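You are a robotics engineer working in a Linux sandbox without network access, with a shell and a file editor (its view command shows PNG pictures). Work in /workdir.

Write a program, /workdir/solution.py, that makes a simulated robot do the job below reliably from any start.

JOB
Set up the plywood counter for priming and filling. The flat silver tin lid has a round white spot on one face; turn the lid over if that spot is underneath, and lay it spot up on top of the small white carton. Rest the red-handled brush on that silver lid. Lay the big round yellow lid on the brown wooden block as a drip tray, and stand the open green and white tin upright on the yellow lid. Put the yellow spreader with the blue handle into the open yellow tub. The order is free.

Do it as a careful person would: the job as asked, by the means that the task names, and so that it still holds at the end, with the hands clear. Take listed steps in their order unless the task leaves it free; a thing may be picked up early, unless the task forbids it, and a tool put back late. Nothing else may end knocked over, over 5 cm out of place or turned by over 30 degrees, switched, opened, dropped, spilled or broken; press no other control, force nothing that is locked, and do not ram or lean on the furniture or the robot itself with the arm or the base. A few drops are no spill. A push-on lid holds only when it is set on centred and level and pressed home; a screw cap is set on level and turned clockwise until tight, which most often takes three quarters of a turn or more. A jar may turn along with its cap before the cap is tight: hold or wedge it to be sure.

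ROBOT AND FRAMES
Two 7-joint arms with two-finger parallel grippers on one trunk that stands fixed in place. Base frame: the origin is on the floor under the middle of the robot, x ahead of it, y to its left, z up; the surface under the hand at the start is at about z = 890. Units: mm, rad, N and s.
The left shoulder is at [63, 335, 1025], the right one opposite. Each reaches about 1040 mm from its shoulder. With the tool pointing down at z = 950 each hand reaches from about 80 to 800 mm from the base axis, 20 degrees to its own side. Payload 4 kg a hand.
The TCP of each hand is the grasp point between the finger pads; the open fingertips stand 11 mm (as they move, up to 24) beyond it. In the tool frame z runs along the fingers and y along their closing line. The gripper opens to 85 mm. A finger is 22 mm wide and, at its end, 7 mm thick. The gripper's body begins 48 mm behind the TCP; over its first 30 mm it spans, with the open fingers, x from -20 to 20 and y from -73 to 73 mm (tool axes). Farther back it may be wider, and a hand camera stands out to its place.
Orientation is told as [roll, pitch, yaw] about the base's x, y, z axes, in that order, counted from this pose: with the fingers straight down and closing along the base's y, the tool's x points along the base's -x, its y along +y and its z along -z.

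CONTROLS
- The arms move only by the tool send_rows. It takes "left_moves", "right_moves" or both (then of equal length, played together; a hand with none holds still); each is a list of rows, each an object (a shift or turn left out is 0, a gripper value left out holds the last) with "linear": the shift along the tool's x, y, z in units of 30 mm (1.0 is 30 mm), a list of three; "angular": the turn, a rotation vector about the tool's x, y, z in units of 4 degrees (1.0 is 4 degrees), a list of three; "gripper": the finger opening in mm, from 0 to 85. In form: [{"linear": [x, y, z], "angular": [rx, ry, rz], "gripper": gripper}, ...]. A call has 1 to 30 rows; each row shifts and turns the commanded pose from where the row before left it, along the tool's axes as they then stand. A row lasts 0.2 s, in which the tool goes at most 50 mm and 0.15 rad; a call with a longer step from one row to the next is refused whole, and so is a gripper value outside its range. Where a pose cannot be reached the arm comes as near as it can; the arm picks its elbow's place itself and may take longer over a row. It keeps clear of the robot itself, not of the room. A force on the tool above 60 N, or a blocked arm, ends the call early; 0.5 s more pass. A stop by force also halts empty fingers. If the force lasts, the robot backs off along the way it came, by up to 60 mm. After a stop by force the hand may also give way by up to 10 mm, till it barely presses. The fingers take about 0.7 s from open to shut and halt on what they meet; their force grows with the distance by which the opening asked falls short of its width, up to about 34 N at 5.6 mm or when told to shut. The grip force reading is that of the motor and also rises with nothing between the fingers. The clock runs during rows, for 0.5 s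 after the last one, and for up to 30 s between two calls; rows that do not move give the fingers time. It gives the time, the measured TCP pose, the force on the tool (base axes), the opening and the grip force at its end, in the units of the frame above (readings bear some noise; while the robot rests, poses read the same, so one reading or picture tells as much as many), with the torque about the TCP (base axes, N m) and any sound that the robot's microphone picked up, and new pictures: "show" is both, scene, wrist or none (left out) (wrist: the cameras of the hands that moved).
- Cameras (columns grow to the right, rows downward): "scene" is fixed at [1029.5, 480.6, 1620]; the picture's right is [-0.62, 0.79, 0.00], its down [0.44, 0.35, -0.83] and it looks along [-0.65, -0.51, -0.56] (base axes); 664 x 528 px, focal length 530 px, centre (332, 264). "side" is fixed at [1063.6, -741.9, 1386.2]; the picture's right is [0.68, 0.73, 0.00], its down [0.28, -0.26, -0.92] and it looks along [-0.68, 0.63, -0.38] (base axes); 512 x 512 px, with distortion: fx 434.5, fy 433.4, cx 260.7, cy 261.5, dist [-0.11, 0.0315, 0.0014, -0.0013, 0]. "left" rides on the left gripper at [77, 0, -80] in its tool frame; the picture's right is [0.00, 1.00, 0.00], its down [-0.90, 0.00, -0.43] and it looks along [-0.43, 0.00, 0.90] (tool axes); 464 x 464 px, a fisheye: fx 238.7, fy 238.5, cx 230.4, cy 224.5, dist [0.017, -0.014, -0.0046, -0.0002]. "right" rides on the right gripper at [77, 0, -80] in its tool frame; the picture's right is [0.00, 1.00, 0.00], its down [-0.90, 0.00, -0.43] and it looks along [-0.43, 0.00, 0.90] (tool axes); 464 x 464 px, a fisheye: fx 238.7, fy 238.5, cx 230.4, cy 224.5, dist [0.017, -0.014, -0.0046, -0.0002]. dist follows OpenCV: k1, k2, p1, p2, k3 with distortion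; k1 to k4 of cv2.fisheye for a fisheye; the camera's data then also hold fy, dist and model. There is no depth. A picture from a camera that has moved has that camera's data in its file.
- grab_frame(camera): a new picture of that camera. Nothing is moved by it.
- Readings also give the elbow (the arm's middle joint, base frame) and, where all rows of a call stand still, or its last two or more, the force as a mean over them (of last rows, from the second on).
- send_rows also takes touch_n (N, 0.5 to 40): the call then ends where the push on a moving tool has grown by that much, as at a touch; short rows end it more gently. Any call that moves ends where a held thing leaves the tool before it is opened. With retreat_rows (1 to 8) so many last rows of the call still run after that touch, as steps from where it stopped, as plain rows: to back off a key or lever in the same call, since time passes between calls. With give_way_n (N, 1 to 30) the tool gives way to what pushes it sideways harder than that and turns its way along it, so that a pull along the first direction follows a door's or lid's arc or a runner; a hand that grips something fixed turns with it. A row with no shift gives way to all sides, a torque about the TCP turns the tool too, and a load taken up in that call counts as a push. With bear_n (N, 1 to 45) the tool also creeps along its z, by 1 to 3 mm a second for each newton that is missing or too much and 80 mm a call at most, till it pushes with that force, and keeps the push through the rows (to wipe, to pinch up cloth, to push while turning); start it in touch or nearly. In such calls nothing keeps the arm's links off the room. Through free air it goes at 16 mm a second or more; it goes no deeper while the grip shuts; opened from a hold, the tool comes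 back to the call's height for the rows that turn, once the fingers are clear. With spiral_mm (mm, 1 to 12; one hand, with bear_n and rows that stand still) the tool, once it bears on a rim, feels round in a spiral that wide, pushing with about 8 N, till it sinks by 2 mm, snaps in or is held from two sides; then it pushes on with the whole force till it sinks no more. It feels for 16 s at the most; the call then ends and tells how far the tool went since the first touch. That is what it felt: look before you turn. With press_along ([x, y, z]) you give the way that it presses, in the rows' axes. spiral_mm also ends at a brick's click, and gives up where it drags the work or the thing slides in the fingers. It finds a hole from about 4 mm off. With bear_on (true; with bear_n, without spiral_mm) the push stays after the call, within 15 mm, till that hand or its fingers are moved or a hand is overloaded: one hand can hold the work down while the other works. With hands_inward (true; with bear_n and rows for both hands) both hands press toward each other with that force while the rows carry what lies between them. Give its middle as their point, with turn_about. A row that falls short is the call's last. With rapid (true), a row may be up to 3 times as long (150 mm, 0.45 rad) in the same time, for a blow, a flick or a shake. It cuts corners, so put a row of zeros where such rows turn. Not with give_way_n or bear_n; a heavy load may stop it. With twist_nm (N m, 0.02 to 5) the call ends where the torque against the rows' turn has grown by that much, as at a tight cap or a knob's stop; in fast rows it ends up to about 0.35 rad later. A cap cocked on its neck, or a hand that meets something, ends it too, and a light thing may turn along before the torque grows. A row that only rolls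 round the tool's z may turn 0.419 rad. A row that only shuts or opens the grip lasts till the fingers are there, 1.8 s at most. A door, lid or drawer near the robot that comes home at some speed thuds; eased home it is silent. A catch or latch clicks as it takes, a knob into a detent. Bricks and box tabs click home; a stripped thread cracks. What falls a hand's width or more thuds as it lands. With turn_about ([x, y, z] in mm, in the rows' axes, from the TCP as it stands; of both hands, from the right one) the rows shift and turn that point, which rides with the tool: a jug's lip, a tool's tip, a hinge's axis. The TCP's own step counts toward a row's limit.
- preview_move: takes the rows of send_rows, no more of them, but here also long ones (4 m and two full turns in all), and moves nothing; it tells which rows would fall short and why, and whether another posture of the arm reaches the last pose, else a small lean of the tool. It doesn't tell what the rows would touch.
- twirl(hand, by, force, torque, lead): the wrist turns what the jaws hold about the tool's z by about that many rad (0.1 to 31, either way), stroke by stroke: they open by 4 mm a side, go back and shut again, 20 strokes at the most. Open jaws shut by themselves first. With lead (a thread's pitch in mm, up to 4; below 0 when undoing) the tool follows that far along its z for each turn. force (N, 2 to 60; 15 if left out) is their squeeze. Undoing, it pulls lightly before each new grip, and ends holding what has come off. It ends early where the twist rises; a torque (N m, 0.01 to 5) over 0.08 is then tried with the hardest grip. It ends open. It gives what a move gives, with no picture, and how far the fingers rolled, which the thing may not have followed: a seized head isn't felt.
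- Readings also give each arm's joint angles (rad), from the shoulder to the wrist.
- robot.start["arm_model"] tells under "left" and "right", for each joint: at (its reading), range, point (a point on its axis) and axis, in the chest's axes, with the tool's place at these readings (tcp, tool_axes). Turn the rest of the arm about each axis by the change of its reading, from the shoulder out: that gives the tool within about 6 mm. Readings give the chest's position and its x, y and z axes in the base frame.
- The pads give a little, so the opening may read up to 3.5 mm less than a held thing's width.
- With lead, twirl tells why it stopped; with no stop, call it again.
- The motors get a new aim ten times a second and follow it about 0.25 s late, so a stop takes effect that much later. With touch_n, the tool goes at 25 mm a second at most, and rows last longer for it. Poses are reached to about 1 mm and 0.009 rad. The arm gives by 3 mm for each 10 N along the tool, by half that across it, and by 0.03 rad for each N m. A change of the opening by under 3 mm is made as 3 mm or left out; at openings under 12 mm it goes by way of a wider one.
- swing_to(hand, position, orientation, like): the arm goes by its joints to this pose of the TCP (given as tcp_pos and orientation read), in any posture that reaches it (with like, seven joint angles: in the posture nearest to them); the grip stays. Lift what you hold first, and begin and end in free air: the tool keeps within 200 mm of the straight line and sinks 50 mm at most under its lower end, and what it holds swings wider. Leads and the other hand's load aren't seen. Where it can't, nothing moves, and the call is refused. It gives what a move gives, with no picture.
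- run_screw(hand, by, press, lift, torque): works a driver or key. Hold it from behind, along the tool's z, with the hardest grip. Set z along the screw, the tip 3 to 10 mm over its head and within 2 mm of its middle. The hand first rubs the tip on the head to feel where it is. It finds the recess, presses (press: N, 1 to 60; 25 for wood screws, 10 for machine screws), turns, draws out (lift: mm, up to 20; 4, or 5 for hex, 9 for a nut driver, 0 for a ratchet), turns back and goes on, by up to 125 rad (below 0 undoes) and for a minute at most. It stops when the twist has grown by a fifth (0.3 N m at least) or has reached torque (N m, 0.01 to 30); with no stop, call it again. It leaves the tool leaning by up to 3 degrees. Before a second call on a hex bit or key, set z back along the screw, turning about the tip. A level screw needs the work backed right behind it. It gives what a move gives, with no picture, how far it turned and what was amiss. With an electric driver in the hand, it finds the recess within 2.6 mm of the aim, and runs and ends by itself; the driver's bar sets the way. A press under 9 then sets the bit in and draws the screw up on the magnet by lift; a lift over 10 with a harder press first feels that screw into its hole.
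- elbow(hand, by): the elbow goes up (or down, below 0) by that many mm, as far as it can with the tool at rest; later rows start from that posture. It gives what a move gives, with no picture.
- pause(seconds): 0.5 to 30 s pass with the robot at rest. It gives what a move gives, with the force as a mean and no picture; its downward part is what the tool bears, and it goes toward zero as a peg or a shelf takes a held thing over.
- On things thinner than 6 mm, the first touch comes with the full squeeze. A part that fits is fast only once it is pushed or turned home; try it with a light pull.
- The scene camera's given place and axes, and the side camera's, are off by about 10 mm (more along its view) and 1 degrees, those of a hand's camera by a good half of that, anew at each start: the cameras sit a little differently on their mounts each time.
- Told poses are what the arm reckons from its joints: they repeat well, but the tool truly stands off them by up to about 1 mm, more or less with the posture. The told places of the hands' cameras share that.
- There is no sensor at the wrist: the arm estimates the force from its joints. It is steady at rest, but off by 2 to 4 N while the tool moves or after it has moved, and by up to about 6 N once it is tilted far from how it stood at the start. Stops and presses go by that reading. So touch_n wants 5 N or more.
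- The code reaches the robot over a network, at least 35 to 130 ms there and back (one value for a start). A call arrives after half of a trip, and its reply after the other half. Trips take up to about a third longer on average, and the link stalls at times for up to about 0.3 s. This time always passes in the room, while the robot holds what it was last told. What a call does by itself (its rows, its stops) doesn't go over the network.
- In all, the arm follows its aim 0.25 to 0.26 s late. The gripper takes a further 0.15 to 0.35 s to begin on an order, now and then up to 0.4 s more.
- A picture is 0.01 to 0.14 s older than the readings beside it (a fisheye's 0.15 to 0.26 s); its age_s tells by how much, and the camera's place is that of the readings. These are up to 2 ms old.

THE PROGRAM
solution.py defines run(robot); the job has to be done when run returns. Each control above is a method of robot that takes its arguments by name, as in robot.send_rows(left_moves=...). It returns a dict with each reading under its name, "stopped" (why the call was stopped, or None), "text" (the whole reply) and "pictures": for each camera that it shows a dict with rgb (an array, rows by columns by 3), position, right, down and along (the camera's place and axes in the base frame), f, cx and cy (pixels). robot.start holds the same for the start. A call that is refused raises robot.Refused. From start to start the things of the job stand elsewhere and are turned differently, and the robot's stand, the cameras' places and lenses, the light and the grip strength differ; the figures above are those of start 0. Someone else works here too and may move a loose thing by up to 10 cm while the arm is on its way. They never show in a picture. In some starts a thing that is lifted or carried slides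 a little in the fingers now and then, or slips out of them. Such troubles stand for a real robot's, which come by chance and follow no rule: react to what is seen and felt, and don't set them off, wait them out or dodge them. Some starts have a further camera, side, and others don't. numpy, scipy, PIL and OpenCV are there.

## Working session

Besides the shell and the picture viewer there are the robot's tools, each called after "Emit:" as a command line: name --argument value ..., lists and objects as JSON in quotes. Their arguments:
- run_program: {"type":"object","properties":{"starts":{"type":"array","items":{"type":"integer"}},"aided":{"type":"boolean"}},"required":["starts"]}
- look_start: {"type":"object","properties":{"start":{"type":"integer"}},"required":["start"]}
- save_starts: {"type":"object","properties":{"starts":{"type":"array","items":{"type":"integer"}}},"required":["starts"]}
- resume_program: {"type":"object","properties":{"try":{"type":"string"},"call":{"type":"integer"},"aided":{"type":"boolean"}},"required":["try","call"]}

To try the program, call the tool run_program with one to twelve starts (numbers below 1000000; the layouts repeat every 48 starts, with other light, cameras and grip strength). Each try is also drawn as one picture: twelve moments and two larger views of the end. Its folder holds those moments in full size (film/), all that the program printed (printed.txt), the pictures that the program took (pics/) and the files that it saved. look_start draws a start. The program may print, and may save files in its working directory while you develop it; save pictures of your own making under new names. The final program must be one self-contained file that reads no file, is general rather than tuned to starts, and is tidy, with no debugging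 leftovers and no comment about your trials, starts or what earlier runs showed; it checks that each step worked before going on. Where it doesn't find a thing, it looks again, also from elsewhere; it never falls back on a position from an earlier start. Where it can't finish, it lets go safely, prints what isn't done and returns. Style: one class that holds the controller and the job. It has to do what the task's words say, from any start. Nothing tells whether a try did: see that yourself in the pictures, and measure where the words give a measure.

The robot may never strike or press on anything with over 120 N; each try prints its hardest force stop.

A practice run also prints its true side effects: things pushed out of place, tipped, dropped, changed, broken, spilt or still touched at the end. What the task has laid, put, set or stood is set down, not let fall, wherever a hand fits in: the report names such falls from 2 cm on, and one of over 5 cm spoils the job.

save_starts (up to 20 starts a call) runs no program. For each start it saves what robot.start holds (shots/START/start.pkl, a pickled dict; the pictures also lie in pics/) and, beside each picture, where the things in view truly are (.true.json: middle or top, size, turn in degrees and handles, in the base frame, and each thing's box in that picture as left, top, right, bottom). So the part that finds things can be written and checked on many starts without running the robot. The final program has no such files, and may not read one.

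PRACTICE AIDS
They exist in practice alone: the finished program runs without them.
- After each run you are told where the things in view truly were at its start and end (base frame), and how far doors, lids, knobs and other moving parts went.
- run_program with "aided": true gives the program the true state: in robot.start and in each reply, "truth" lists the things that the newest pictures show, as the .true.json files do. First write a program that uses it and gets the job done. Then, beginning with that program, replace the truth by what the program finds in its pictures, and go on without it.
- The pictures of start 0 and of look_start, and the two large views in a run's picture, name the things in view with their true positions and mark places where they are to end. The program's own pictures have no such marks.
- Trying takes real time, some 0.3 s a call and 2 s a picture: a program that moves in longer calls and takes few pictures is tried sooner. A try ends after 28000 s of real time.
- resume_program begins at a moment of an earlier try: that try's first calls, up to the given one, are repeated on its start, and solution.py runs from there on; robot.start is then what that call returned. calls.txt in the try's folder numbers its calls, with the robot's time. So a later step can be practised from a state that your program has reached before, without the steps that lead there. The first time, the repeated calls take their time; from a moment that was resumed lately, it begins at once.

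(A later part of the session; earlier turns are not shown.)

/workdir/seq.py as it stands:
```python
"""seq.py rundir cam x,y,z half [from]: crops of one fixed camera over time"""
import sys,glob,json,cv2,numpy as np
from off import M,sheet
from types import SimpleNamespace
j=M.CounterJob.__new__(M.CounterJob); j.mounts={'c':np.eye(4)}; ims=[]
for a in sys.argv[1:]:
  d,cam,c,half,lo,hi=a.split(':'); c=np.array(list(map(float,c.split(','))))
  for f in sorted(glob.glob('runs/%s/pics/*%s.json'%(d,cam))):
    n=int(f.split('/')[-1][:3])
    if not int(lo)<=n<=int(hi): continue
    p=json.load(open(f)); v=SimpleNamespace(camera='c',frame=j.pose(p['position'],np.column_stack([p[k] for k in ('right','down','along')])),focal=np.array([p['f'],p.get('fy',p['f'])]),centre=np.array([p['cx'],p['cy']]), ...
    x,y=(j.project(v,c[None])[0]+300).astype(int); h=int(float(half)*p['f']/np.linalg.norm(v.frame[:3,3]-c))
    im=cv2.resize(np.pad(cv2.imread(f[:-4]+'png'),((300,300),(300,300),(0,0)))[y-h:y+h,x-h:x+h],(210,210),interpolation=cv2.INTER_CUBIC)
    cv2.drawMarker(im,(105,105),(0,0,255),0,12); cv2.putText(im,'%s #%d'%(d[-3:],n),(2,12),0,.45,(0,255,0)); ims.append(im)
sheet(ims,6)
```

View /workdir/v/b.png

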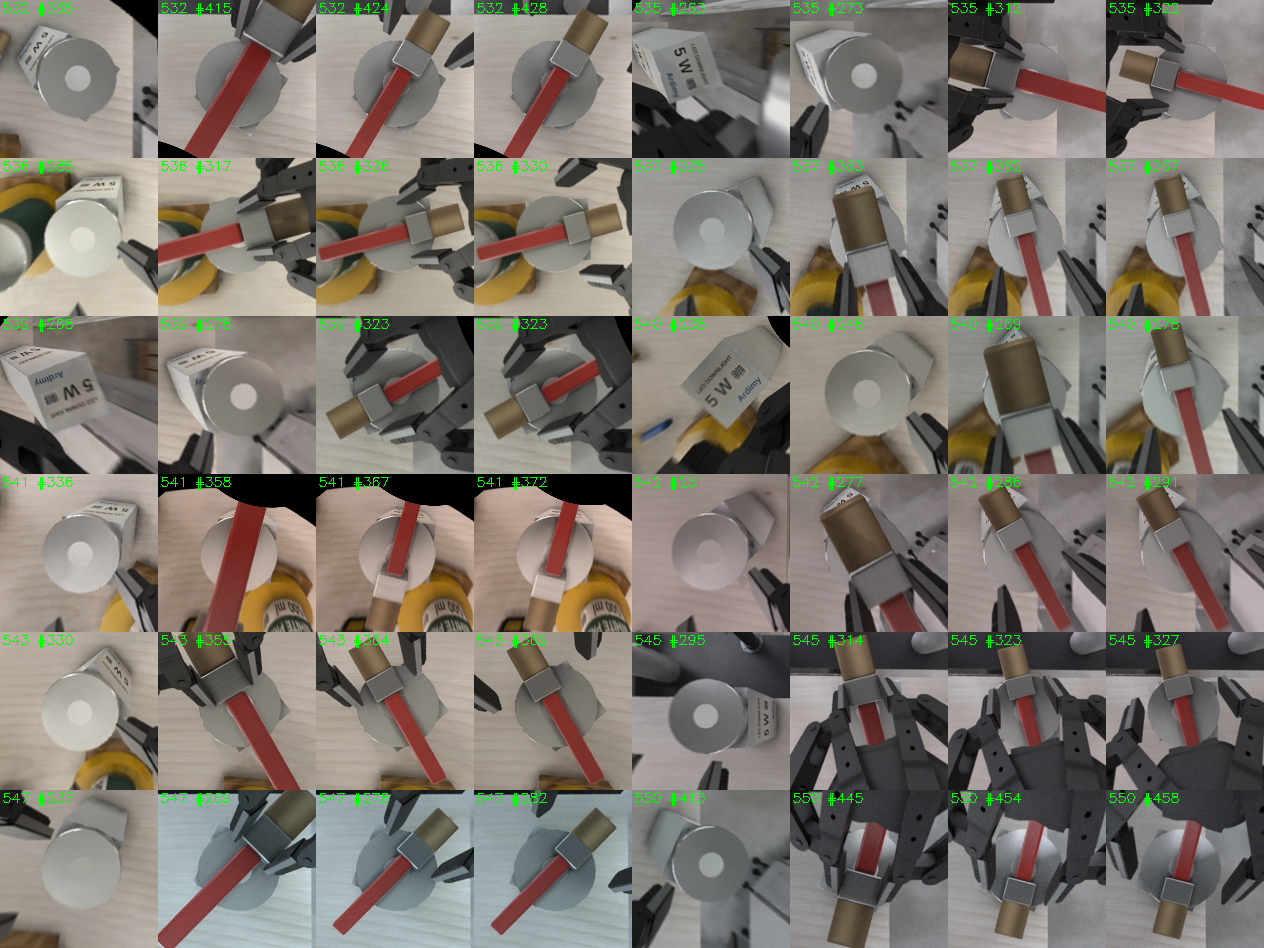

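```bash
cd /workdir && python seq.py 048_start542:scene:435,226,1000:200:0:999 && python - <<'E'
import cv2,numpy as np,glob
a=cv2.imread('v/a.png'); b=cv2.imread('v/b.png')[790:948,0:158].astype(float)
c=b[50:110,50:115]; lo,hi=np.percentile(c,(1,99)); e=np.clip((b-lo+8)/(hi-lo+16)*255,0,255).astype(np.uint8)
e=cv2.resize(e,(316,316)); out=np.zeros((a.shape[0]+316,a.shape[1],3),np.uint8); out[:a.shape[0]]=a; out[a.shape[0]:,:316]=e; cv2.imwrite('v/a.png',out)
E
```

```text
(no output)
```

View /workdir/v/a.png

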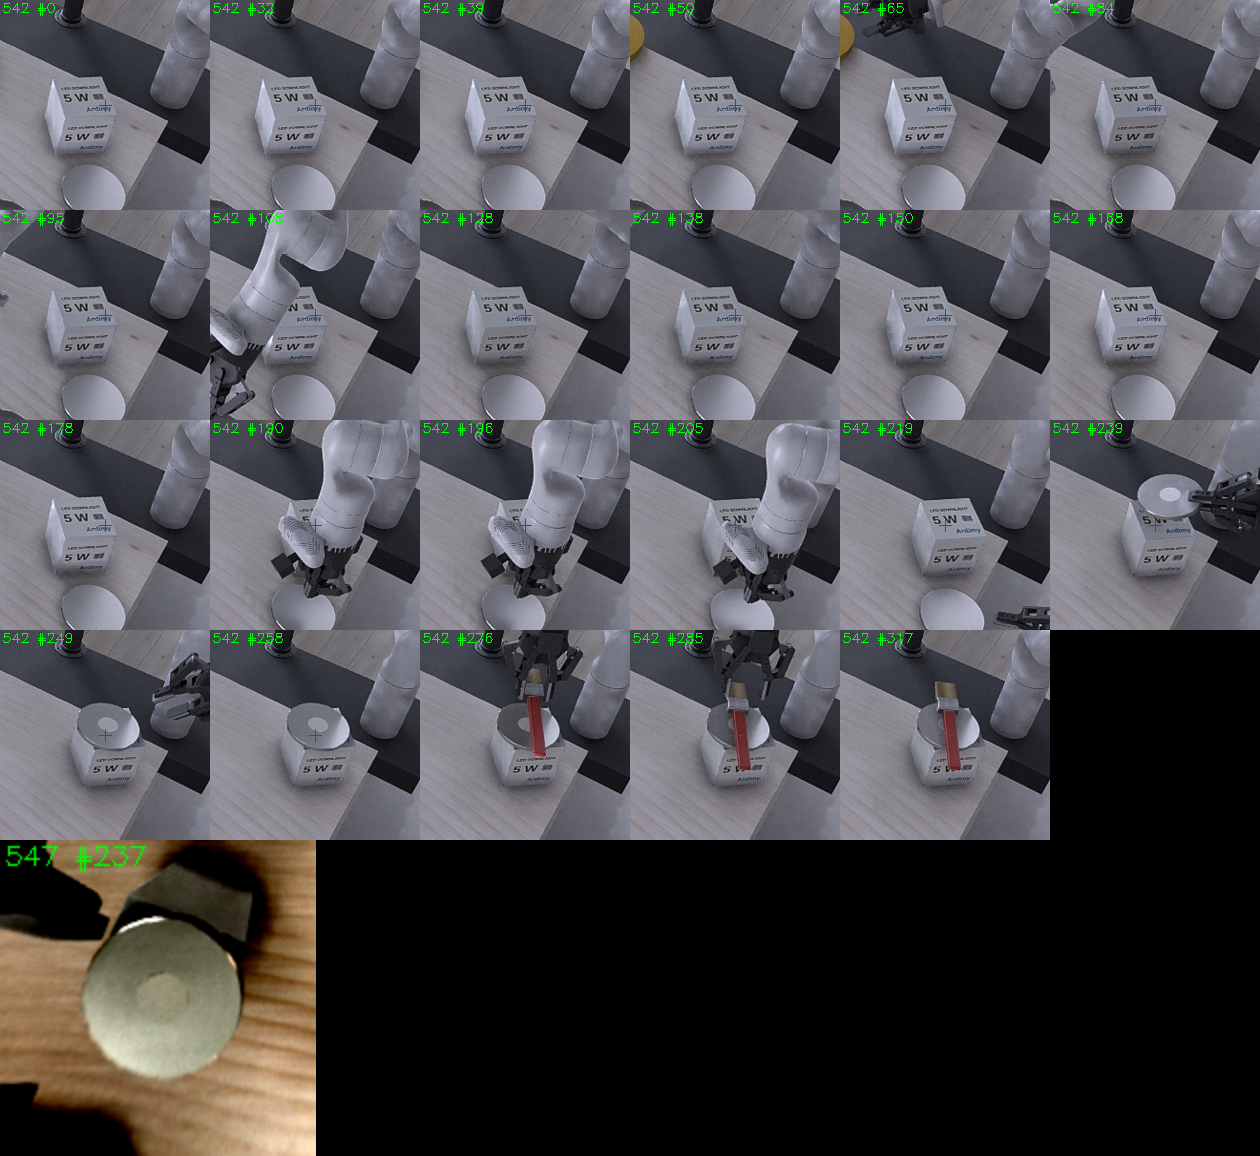

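Emit:
run_program --starts '[552,555,557,558,559,560]'

```text
start 552: the program ran to its end; ended at 537 s after 364 calls; force stops 0; side effects: none; picture: runs/049_start552/film.png
truly, at the start (base frame, mm): primer tin lid middle [583.0, 219.0, 894.0], turned 40.0 degrees; downlight box middle [497.0, 321.0, 945.0], turned 40.0 degrees; filler tub lid middle [510.0, -50.0, 906.0], turned -90.0 degrees; oak worktop offcut middle [974.0, 106.0, 903.0], turned -147.0 degrees; primer tin middle [752.0, 203.0, 925.0], turned 62.0 degrees; plastic spreader middle [720.0, -130.0, 898.0], turned -132.0 degrees; yellow filler tub middle [852.0, -381.0, 979.0], turned 156.0 degrees; paint brush middle [504.0, -317.0, 896.0], turned 103.0 degrees
truly, at the end (base frame, mm): primer tin lid middle [496.0, 315.0, 1004.0], turned -172.0 degrees; downlight box middle [496.0, 322.0, 945.0], turned 40.0 degrees; filler tub lid middle [977.0, 103.0, 934.0], turned -101.0 degrees; oak worktop offcut middle [974.0, 106.0, 903.0], turned -147.0 degrees; primer tin middle [957.0, 106.0, 973.0], turned 25.0 degrees; yellow filler tub middle [852.0, -381.0, 979.0], turned 156.0 degrees; paint brush middle [500.0, 322.0, 1015.0], turned -150.0 degrees
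truly, parts that move: peninsula top drawer slides from 0 (shut) to 410 (open) mm: 0 at the start, 0 to 0 on the way, 0 at the end; peninsula middle drawer slides from 0 (shut) to 410 (open) mm: 0 at the start, 0 to 0 on the way, 0 at the end
The brush has slipped while it was carried.

start 555: the program ran to its end; ended at 741 s after 459 calls; force stops 0; side effects: none; picture: runs/049_start555/film.png
truly, at the start (base frame, mm): primer tin lid middle [766.0, 28.0, 911.0], turned 87.0 degrees; downlight box middle [631.0, 41.0, 945.0], turned 86.0 degrees; filler tub lid middle [460.0, -50.0, 906.0], turned -90.0 degrees; oak worktop offcut middle [896.0, 65.0, 903.0], turned -171.0 degrees; primer tin middle [730.0, 260.0, 925.0], turned -145.0 degrees; plastic spreader middle [812.0, -167.0, 898.0], turned 24.0 degrees; yellow filler tub middle [632.0, -339.0, 979.0], turned 88.0 degrees; paint brush middle [425.0, -321.0, 896.0], turned -85.0 degrees
truly, at the end (base frame, mm): primer tin lid middle [633.0, 26.0, 1004.0], turned 81.0 degrees; downlight box middle [631.0, 40.0, 945.0], turned 86.0 degrees; filler tub lid middle [898.0, 66.0, 933.0], turned -52.0 degrees; oak worktop offcut middle [896.0, 65.0, 903.0], turned -171.0 degrees; primer tin middle [877.0, 83.0, 973.0], turned 176.0 degrees; yellow filler tub middle [632.0, -339.0, 979.0], turned 88.0 degrees; paint brush middle [622.0, 28.0, 1015.0], turned 1.0 degrees
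truly, parts that move: peninsula top drawer slides from 0 (shut) to 410 (open) mm: 0 at the start, 0 to 0 on the way, 0 at the end; peninsula middle drawer slides from 0 (shut) to 410 (open) mm: 0 at the start, 0 to 0 on the way, 0 at the end
The silver lid has slipped while it was carried.

start 557: the program ran to its end; ended at 521 s after 351 calls; force stops 0; side effects: none; picture: runs/049_start557/film.png
truly, at the start (base frame, mm): primer tin lid middle [590.0, 121.0, 894.0], turned 65.0 degrees; downlight box middle [469.0, 178.0, 945.0], turned 65.0 degrees; filler tub lid middle [510.0, -50.0, 906.0], turned -90.0 degrees; oak worktop offcut middle [821.0, 141.0, 903.0], turned -79.0 degrees; primer tin middle [593.0, 363.0, 925.0], turned 94.0 degrees; plastic spreader middle [718.0, -75.0, 898.0], turned 127.0 degrees; yellow filler tub middle [766.0, -341.0, 979.0], turned 60.0 degrees; paint brush middle [510.0, -217.0, 896.0], turned 14.0 degrees
truly, at the end (base frame, mm): primer tin lid middle [463.0, 168.0, 1004.0], turned -171.0 degrees; downlight box middle [469.0, 177.0, 945.0], turned 65.0 degrees; filler tub lid middle [830.0, 144.0, 933.0], turned -86.0 degrees; oak worktop offcut middle [821.0, 141.0, 903.0], turned -79.0 degrees; primer tin middle [825.0, 143.0, 973.0], turned 105.0 degrees; yellow filler tub middle [766.0, -341.0, 979.0], turned 60.0 degrees; paint brush middle [470.0, 173.0, 1015.0], turned -165.0 degrees
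truly, parts that move: peninsula top drawer slides from 0 (shut) to 410 (open) mm: 0 at the start, 0 to 0 on the way, 0 at the end; peninsula middle drawer slides from 0 (shut) to 410 (open) mm: 0 at the start, 0 to 0 on the way, 0 at the end

start 558: the program ran to its end; ended at 797 s after 420 calls; force stops 0; side effects: none; picture: runs/049_start558/film.png
truly, at the start (base frame, mm): primer tin lid middle [388.0, 226.0, 894.0], turned -90.0 degrees; downlight box middle [522.0, 227.0, 945.0], turned -90.0 degrees; filler tub lid middle [410.0, -50.0, 906.0], turned -90.0 degrees; oak worktop offcut middle [743.0, -26.0, 903.0], turned 2.0 degrees; primer tin middle [688.0, 169.0, 925.0], turned -32.0 degrees; plastic spreader middle [612.0, -170.0, 898.0], turned 0.0 degrees; yellow filler tub middle [645.0, -387.0, 979.0], turned 161.0 degrees; paint brush middle [384.0, -356.0, 896.0], turned 49.0 degrees
truly, at the end (base frame, mm): primer tin lid middle [388.0, 226.0, 894.0], turned -90.0 degrees; downlight box middle [522.0, 227.0, 945.0], turned -90.0 degrees; filler tub lid middle [755.0, -27.0, 933.0], turned -113.0 degrees; oak worktop offcut middle [743.0, -26.0, 903.0], turned 2.0 degrees; primer tin middle [750.0, -28.0, 973.0], turned -73.0 degrees; yellow filler tub middle [645.0, -387.0, 979.0], turned 161.0 degrees; paint brush middle [384.0, -356.0, 896.0], turned 49.0 degrees
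truly, parts that move: peninsula top drawer slides from 0 (shut) to 410 (open) mm: 0 at the start, 0 to 0 on the way, 0 at the end; peninsula middle drawer slides from 0 (shut) to 410 (open) mm: 0 at the start, 0 to 0 on the way, 0 at the end
Not done: the silver lid is not in its place at the carton.
Not done: the brush is not in its place at the silver lid.

start 559: the program ran to its end; ended at 537 s after 354 calls; force stops 0; side effects: none; picture: runs/049_start559/film.png
truly, at the start (base frame, mm): primer tin lid middle [535.0, 58.0, 894.0], turned 9.0 degrees; downlight box middle [514.0, 190.0, 945.0], turned 9.0 degrees; filler tub lid middle [460.0, -100.0, 906.0], turned -90.0 degrees; oak worktop offcut middle [905.0, 86.0, 903.0], turned 96.0 degrees; primer tin middle [700.0, 138.0, 925.0], turned 74.0 degrees; plastic spreader middle [830.0, -131.0, 898.0], turned -115.0 degrees; yellow filler tub middle [749.0, -369.0, 979.0], turned 4.0 degrees; paint brush middle [461.0, -317.0, 896.0], turned -52.0 degrees
truly, at the end (base frame, mm): primer tin lid middle [517.0, 181.0, 1004.0], turned -74.0 degrees; downlight box middle [514.0, 189.0, 945.0], turned 9.0 degrees; filler tub lid middle [915.0, 88.0, 933.0], turned -94.0 degrees; oak worktop offcut middle [905.0, 86.0, 903.0], turned 96.0 degrees; primer tin middle [913.0, 88.0, 973.0], turned 2.0 degrees; yellow filler tub middle [751.0, -369.0, 979.0], turned 4.0 degrees; paint brush middle [518.0, 191.0, 1015.0], turned -90.0 degrees
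truly, parts that move: peninsula top drawer slides from 0 (shut) to 410 (open) mm: 0 at the start, 0 to 0 on the way, 0 at the end; peninsula middle drawer slides from 0 (shut) to 410 (open) mm: 0 at the start, 0 to 0 on the way, 0 at the end

start 560: the program ran to its end; ended at 413 s after 276 calls; force stops 0; side effects: none; picture: runs/049_start560/film.png
truly, at the start (base frame, mm): primer tin lid middle [487.0, 180.0, 894.0], turned -49.0 degrees; downlight box middle [587.0, 267.0, 945.0], turned -49.0 degrees; filler tub lid middle [460.0, -100.0, 906.0], turned -90.0 degrees; oak worktop offcut middle [776.0, -5.0, 903.0], turned 44.0 degrees; primer tin middle [778.0, 246.0, 925.0], turned 98.0 degrees; plastic spreader middle [692.0, -219.0, 898.0], turned 150.0 degrees; yellow filler tub middle [708.0, -429.0, 979.0], turned -59.0 degrees; paint brush middle [425.0, -389.0, 896.0], turned 133.0 degrees
truly, at the end (base frame, mm): primer tin lid middle [584.0, 269.0, 1004.0], turned -102.0 degrees; downlight box middle [584.0, 271.0, 945.0], turned -50.0 degrees; filler tub lid middle [783.0, -7.0, 934.0], turned -104.0 degrees; oak worktop offcut middle [776.0, -5.0, 903.0], turned 44.0 degrees; primer tin middle [778.0, -4.0, 973.0], turned 113.0 degrees; yellow filler tub middle [708.0, -429.0, 979.0], turned -59.0 degrees; paint brush middle [587.0, 272.0, 1015.0], turned -134.0 degrees
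truly, parts that move: peninsula top drawer slides from 0 (shut) to 410 (open) mm: 0 at the start, 0 to 0 on the way, 0 at the end
```

Emit:
run_program --starts '[561,562,564,565,567,571,572,573,574,575]'

```text
start 561: the program ran to its end; ended at 447 s after 309 calls; force stops 0; side effects: none; picture: runs/050_start561/film.png
truly, at the start (base frame, mm): primer tin lid middle [501.0, 303.0, 894.0], turned 169.0 degrees; downlight box middle [475.0, 172.0, 945.0], turned 169.0 degrees; filler tub lid middle [510.0, -100.0, 906.0], turned -90.0 degrees; oak worktop offcut middle [788.0, 62.0, 903.0], turned 83.0 degrees; primer tin middle [769.0, 292.0, 925.0], turned 128.0 degrees; plastic spreader middle [776.0, -178.0, 898.0], turned -167.0 degrees; yellow filler tub middle [702.0, -406.0, 979.0], turned 34.0 degrees; paint brush middle [465.0, -356.0, 896.0], turned 141.0 degrees
truly, at the end (base frame, mm): primer tin lid middle [473.0, 161.0, 1004.0], turned 10.0 degrees; downlight box middle [475.0, 171.0, 945.0], turned 169.0 degrees; filler tub lid middle [795.0, 62.0, 934.0], turned -75.0 degrees; oak worktop offcut middle [788.0, 62.0, 903.0], turned 83.0 degrees; primer tin middle [791.0, 62.0, 973.0], turned 111.0 degrees; yellow filler tub middle [702.0, -406.0, 979.0], turned 34.0 degrees; paint brush middle [471.0, 153.0, 1015.0], turned 90.0 degrees
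truly, parts that move: peninsula top drawer slides from 0 (shut) to 410 (open) mm: 0 at the start, 0 to 0 on the way, 0 at the end; peninsula middle drawer slides from 0 (shut) to 410 (open) mm: 0 at the start, 0 to 0 on the way, 0 at the end

start 562: the program ran to its end; ended at 493 s after 325 calls; force stops 0; side effects: none; picture: runs/050_start562/film.png
truly, at the start (base frame, mm): primer tin lid middle [785.0, -10.0, 894.0], turned 10.0 degrees; downlight box middle [762.0, 122.0, 945.0], turned 10.0 degrees; filler tub lid middle [510.0, -100.0, 906.0], turned -90.0 degrees; oak worktop offcut middle [979.0, 94.0, 903.0], turned -174.0 degrees; primer tin middle [792.0, 294.0, 925.0], turned -63.0 degrees; plastic spreader middle [748.0, -153.0, 898.0], turned -133.0 degrees; yellow filler tub middle [849.0, -417.0, 979.0], turned -116.0 degrees; paint brush middle [510.0, -316.0, 896.0], turned -103.0 degrees
truly, at the end (base frame, mm): primer tin lid middle [761.0, 113.0, 1004.0], turned -67.0 degrees; downlight box middle [762.0, 122.0, 945.0], turned 10.0 degrees; filler tub lid middle [976.0, 96.0, 933.0], turned -59.0 degrees; oak worktop offcut middle [979.0, 94.0, 903.0], turned -174.0 degrees; primer tin middle [958.0, 111.0, 973.0], turned -78.0 degrees; yellow filler tub middle [849.0, -417.0, 979.0], turned -116.0 degrees; paint brush middle [770.0, 116.0, 1015.0], turned -150.0 degrees
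truly, parts that move: peninsula top drawer slides from 0 (shut) to 410 (open) mm: 0 at the start, 0 to 0 on the way, 0 at the end; peninsula middle drawer slides from 0 (shut) to 410 (open) mm: 0 at the start, 0 to 0 on the way, 0 at the end

start 564: the program ran to its end; ended at 599 s after 400 calls; force stops 0; side effects: none; picture: runs/050_start564/film.png
truly, at the start (base frame, mm): primer tin lid middle [734.0, 270.0, 894.0], turned 179.0 degrees; downlight box middle [732.0, 137.0, 945.0], turned 179.0 degrees; filler tub lid middle [460.0, -100.0, 906.0], turned -90.0 degrees; oak worktop offcut middle [752.0, -43.0, 903.0], turned 72.0 degrees; primer tin middle [896.0, 311.0, 925.0], turned 57.0 degrees; plastic spreader middle [861.0, -305.0, 898.0], turned 153.0 degrees; yellow filler tub middle [644.0, -377.0, 979.0], turned 90.0 degrees; paint brush middle [410.0, -319.0, 896.0], turned 141.0 degrees
truly, at the end (base frame, mm): primer tin lid middle [735.0, 127.0, 1004.0], turned 25.0 degrees; downlight box middle [732.0, 137.0, 945.0], turned 179.0 degrees; filler tub lid middle [758.0, -40.0, 933.0], turned -84.0 degrees; oak worktop offcut middle [752.0, -43.0, 903.0], turned 72.0 degrees; primer tin middle [756.0, -44.0, 973.0], turned 19.0 degrees; yellow filler tub middle [644.0, -377.0, 979.0], turned 90.0 degrees; paint brush middle [745.0, 126.0, 1015.0], turned -179.0 degrees
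truly, parts that move: peninsula top drawer slides from 0 (shut) to 410 (open) mm: 0 at the start, 0 to 0 on the way, 0 at the end
The spreader was missed or has slipped while it was lifted.

start 565: the program ran to its end; ended at 481 s after 324 calls; force stops 0; side effects: none; picture: runs/050_start565/film.png
truly, at the start (base frame, mm): primer tin lid middle [669.0, 190.0, 894.0], turned -59.0 degrees; downlight box middle [782.0, 259.0, 945.0], turned -59.0 degrees; filler tub lid middle [510.0, -50.0, 906.0], turned -90.0 degrees; oak worktop offcut middle [856.0, -85.0, 903.0], turned 65.0 degrees; primer tin middle [959.0, 241.0, 925.0], turned -148.0 degrees; plastic spreader middle [609.0, -233.0, 898.0], turned 179.0 degrees; yellow filler tub middle [883.0, -373.0, 979.0], turned -53.0 degrees; paint brush middle [475.0, -330.0, 896.0], turned -1.0 degrees
truly, at the end (base frame, mm): primer tin lid middle [785.0, 251.0, 1004.0], turned -67.0 degrees; downlight box middle [783.0, 258.0, 945.0], turned -59.0 degrees; filler tub lid middle [856.0, -87.0, 934.0], turned -91.0 degrees; oak worktop offcut middle [856.0, -85.0, 903.0], turned 65.0 degrees; primer tin middle [856.0, -89.0, 973.0], turned 174.0 degrees; yellow filler tub middle [883.0, -373.0, 979.0], turned -53.0 degrees; paint brush middle [765.0, 251.0, 1015.0], turned 45.0 degrees
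truly, parts that move: peninsula top drawer slides from 0 (shut) to 410 (open) mm: 0 at the start, 0 to 0 on the way, 0 at the end; peninsula middle drawer slides from 0 (shut) to 410 (open) mm: 0 at the start, 0 to 0 on the way, 0 at the end

start 567: the program ran to its end; ended at 501 s after 315 calls; force stops 0; side effects: none; picture: runs/050_start567/film.png
truly, at the start (base frame, mm): primer tin lid middle [574.0, 308.0, 919.0], turned 55.0 degrees; downlight box middle [485.0, 350.0, 945.0], turned 61.0 degrees; filler tub lid middle [460.0, -50.0, 906.0], turned -90.0 degrees; oak worktop offcut middle [856.0, 63.0, 903.0], turned -122.0 degrees; primer tin middle [670.0, 268.0, 925.0], turned 78.0 degrees; plastic spreader middle [710.0, -173.0, 898.0], turned -12.0 degrees; yellow filler tub middle [603.0, -348.0, 979.0], turned 95.0 degrees; paint brush middle [421.0, -347.0, 896.0], turned -117.0 degrees
truly, at the end (base frame, mm): primer tin lid middle [487.0, 358.0, 1004.0], turned -49.0 degrees; downlight box middle [485.0, 350.0, 945.0], turned 61.0 degrees; filler tub lid middle [861.0, 64.0, 934.0], turned -90.0 degrees; oak worktop offcut middle [856.0, 63.0, 903.0], turned -122.0 degrees; primer tin middle [843.0, 64.0, 973.0], turned 127.0 degrees; yellow filler tub middle [603.0, -348.0, 979.0], turned 95.0 degrees; paint brush middle [492.0, 368.0, 1015.0], turned -120.0 degrees
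truly, parts that move: peninsula top drawer slides from 0 (shut) to 410 (open) mm: 0 at the start, 0 to 0 on the way, 0 at the end

start 571: the program ran to its end; ended at 509 s after 303 calls; force stops 0; side effects: none; picture: runs/050_start571/film.png
truly, at the start (base frame, mm): primer tin lid middle [581.0, 141.0, 894.0], turned 162.0 degrees; downlight box middle [497.0, 75.0, 945.0], turned 137.0 degrees; filler tub lid middle [310.0, -100.0, 906.0], turned -90.0 degrees; oak worktop offcut middle [728.0, 56.0, 903.0], turned 169.0 degrees; primer tin middle [595.0, 251.0, 925.0], turned 109.0 degrees; plastic spreader middle [688.0, -405.0, 898.0], turned 136.0 degrees; yellow filler tub middle [475.0, -344.0, 979.0], turned 103.0 degrees; paint brush middle [274.0, -340.0, 896.0], turned -83.0 degrees
truly, at the end (base frame, mm): primer tin lid middle [498.0, 71.0, 1004.0], turned 14.0 degrees; downlight box middle [498.0, 75.0, 945.0], turned 137.0 degrees; filler tub lid middle [735.0, 62.0, 933.0], turned -59.0 degrees; oak worktop offcut middle [728.0, 56.0, 903.0], turned 169.0 degrees; primer tin middle [709.0, 57.0, 973.0], turned 53.0 degrees; yellow filler tub middle [475.0, -344.0, 979.0], turned 103.0 degrees; paint brush middle [488.0, 70.0, 1015.0], turned -15.0 degrees
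truly, parts that move: peninsula top drawer slides from 0 (shut) to 410 (open) mm: 0 at the start, 0 to 0 on the way, 0 at the end

start 572: the program ran to its end; ended at 608 s after 380 calls; force stops 0; side effects: none; picture: runs/050_start572/film.png
truly, at the start (base frame, mm): primer tin lid middle [612.0, 297.0, 894.0], turned 91.0 degrees; downlight box middle [478.0, 295.0, 945.0], turned 91.0 degrees; filler tub lid middle [460.0, -100.0, 906.0], turned -90.0 degrees; oak worktop offcut middle [911.0, 71.0, 903.0], turned -160.0 degrees; primer tin middle [626.0, 138.0, 925.0], turned -146.0 degrees; plastic spreader middle [830.0, -195.0, 898.0], turned -177.0 degrees; yellow filler tub middle [679.0, -399.0, 979.0], turned 37.0 degrees; paint brush middle [436.0, -411.0, 896.0], turned -77.0 degrees
truly, at the end (base frame, mm): primer tin lid middle [478.0, 287.0, 1004.0], turned 112.0 degrees; downlight box middle [478.0, 295.0, 945.0], turned 91.0 degrees; filler tub lid middle [914.0, 73.0, 933.0], turned -35.0 degrees; oak worktop offcut middle [911.0, 71.0, 903.0], turned -160.0 degrees; primer tin middle [892.0, 81.0, 973.0], turned 131.0 degrees; yellow filler tub middle [679.0, -399.0, 979.0], turned 37.0 degrees; paint brush middle [482.0, 298.0, 1015.0], turned -104.0 degrees
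truly, parts that move: peninsula top drawer slides from 0 (shut) to 410 (open) mm: 0 at the start, 0 to 0 on the way, 0 at the end

start 573: the program ran to its end; ended at 422 s after 289 calls; force stops 0; side effects: none; picture: runs/050_start573/film.png
truly, at the start (base frame, mm): primer tin lid middle [408.0, 357.0, 894.0], turned -153.0 degrees; downlight box middle [467.0, 238.0, 945.0], turned -153.0 degrees; filler tub lid middle [410.0, -50.0, 906.0], turned -90.0 degrees; oak worktop offcut middle [684.0, 116.0, 903.0], turned -107.0 degrees; primer tin middle [690.0, 351.0, 925.0], turned -86.0 degrees; plastic spreader middle [641.0, -160.0, 898.0], turned 31.0 degrees; yellow filler tub middle [562.0, -355.0, 979.0], turned -100.0 degrees; paint brush middle [346.0, -374.0, 896.0], turned 52.0 degrees
truly, at the end (base frame, mm): primer tin lid middle [434.0, 180.0, 1004.0], turned -25.0 degrees; downlight box middle [435.0, 190.0, 945.0], turned -151.0 degrees; filler tub lid middle [694.0, 116.0, 934.0], turned -85.0 degrees; oak worktop offcut middle [684.0, 116.0, 903.0], turned -107.0 degrees; primer tin middle [691.0, 113.0, 973.0], turned -146.0 degrees; yellow filler tub middle [562.0, -355.0, 979.0], turned -100.0 degrees; paint brush middle [442.0, 184.0, 1015.0], turned -167.0 degrees
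truly, parts that move: peninsula top drawer slides from 0 (shut) to 410 (open) mm: 0 at the start, 0 to 0 on the way, 0 at the end; peninsula middle drawer slides from 0 (shut) to 410 (open) mm: 0 at the start, 0 to 0 on the way, 0 at the end

start 574: the program ran to its end; ended at 438 s after 272 calls; force stops 0; side effects: none; picture: runs/050_start574/film.png
truly, at the start (base frame, mm): primer tin lid middle [513.0, 219.0, 894.0], turned 119.0 degrees; downlight box middle [386.0, 148.0, 945.0], turned 119.0 degrees; filler tub lid middle [460.0, -100.0, 906.0], turned -90.0 degrees; oak worktop offcut middle [685.0, -13.0, 903.0], turned -4.0 degrees; primer tin middle [916.0, 216.0, 925.0], turned 159.0 degrees; plastic spreader middle [733.0, -167.0, 898.0], turned 7.0 degrees; yellow filler tub middle [733.0, -401.0, 979.0], turned 10.0 degrees; paint brush middle [479.0, -391.0, 896.0], turned -57.0 degrees
truly, at the end (base frame, mm): primer tin lid middle [386.0, 141.0, 1004.0], turned 62.0 degrees; downlight box middle [386.0, 147.0, 945.0], turned 119.0 degrees; filler tub lid middle [696.0, -13.0, 933.0], turned -77.0 degrees; oak worktop offcut middle [685.0, -13.0, 903.0], turned -4.0 degrees; primer tin middle [681.0, 9.0, 973.0], turned 138.0 degrees; yellow filler tub middle [733.0, -401.0, 979.0], turned 10.0 degrees; paint brush middle [375.0, 138.0, 1015.0], turned 30.0 degrees
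truly, parts that move: peninsula top drawer slides from 0 (shut) to 410 (open) mm: 0 at the start, 0 to 0 on the way, 0 at the end

start 575: the program ran to its end; ended at 417 s after 278 calls; force stops 0; side effects: none; picture: runs/050_start575/film.png
truly, at the start (base frame, mm): primer tin lid middle [453.0, 260.0, 894.0], turned -166.0 degrees; downlight box middle [486.0, 131.0, 945.0], turned -166.0 degrees; filler tub lid middle [410.0, -50.0, 906.0], turned -90.0 degrees; oak worktop offcut middle [822.0, 38.0, 903.0], turned 166.0 degrees; primer tin middle [718.0, 285.0, 925.0], turned 100.0 degrees; plastic spreader middle [692.0, -174.0, 898.0], turned -11.0 degrees; yellow filler tub middle [522.0, -378.0, 979.0], turned -90.0 degrees; paint brush middle [370.0, -272.0, 896.0], turned -90.0 degrees
truly, at the end (base frame, mm): primer tin lid middle [488.0, 124.0, 1004.0], turned 10.0 degrees; downlight box middle [486.0, 132.0, 945.0], turned -166.0 degrees; filler tub lid middle [827.0, 42.0, 934.0], turned -95.0 degrees; oak worktop offcut middle [822.0, 38.0, 903.0], turned 166.0 degrees; primer tin middle [827.0, 37.0, 973.0], turned 81.0 degrees; yellow filler tub middle [522.0, -378.0, 979.0], turned -90.0 degrees; paint brush middle [480.0, 128.0, 1015.0], turned -15.0 degrees
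truly, parts that move: peninsula top drawer slides from 0 (shut) to 410 (open) mm: 0 at the start, 0 to 0 on the way, 0 at the end
```

```bash
cd /workdir
cp solution.py final_v6.py; python chk.py 050 561:473,161 562:761,113 564:735,127 565:785,251 567:487,358 571:498,71 572:478,287 573:434,180 574:386,141 575:488,124; cp v/a.png v/b.png; python chk.py 049 552:496,315 555:633,26 557:463,168 559:517,181 560:584,269; cp v/a.png v/c.png; ls runs/049_start558; cut -c1-150 runs/049_start558/calls.txt | sed -n '150,420p' | grep -v "grab_frame\|pause" | head -150
```

```text
calls.txt
film
film.png
pics
printed.txt
solution.py
151 253.4 s send_rows
152 257.0 s send_rows
153 258.3 s send_rows
154 264.9 s send_rows
160 274.5 s send_rows
163 278.0 s swing_to
166 284.1 s swing_to
169 288.5 s swing_to
170 289.9 s swing_to
175 295.5 s swing_to
176 297.0 s swing_to
179 303.4 s swing_to
182 307.9 s swing_to
183 309.3 s swing_to
191 336.6 s swing_to
192 338.1 s swing_to
195 344.4 s swing_to
198 348.8 s swing_to
199 350.3 s swing_to
204 355.9 s swing_to
205 357.4 s swing_to
208 363.7 s swing_to
211 368.2 s swing_to
212 369.6 s swing_to
220 397.2 s swing_to
221 398.7 s swing_to
224 405.0 s swing_to
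227 409.4 s swing_to
228 410.9 s swing_to
233 416.4 s swing_to
234 417.9 s swing_to
237 424.2 s swing_to
240 428.7 s swing_to
241 430.1 s swing_to
249 457.9 s swing_to
250 459.4 s swing_to
253 465.7 s swing_to
256 470.1 s swing_to
257 471.6 s swing_to
262 477.1 s swing_to
263 478.6 s swing_to
266 484.9 s swing_to
269 489.3 s swing_to
270 490.8 s swing_to
278 518.6 s swing_to
279 520.2 s swing_to
282 526.5 s swing_to
285 530.9 s swing_to
286 532.4 s swing_to
291 537.8 s swing_to
292 539.5 s swing_to
295 545.8 s swing_to
298 550.2 s swing_to
299 551.6 s swing_to
307 579.6 s swing_to
308 581.2 s swing_to
311 587.5 s swing_to
314 591.9 s swing_to
315 593.4 s swing_to
320 598.9 s swing_to
321 600.4 s swing_to
324 606.7 s swing_to
327 611.1 s swing_to
328 612.6 s swing_to
336 640.2 s swing_to
337 641.9 s swing_to
340 648.1 s swing_to
343 652.5 s swing_to
344 654.0 s swing_to
349 659.5 s swing_to
350 661.1 s swing_to
353 667.4 s swing_to
356 671.8 s swing_to
357 673.2 s swing_to
365 700.6 s swing_to
366 702.1 s swing_to
369 708.4 s swing_to
372 712.9 s swing_to
373 714.5 s swing_to
378 720.1 s swing_to
379 721.6 s swing_to
382 727.9 s swing_to
385 732.4 s swing_to
386 733.8 s swing_to
394 761.4 s swing_to
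395 763.0 s swing_to
398 769.2 s swing_to
401 773.7 s swing_to
402 775.1 s swing_to
407 780.7 s swing_to
408 782.2 s swing_to
411 788.5 s swing_to
414 793.0 s swing_to
415 794.5 s swing_to
```

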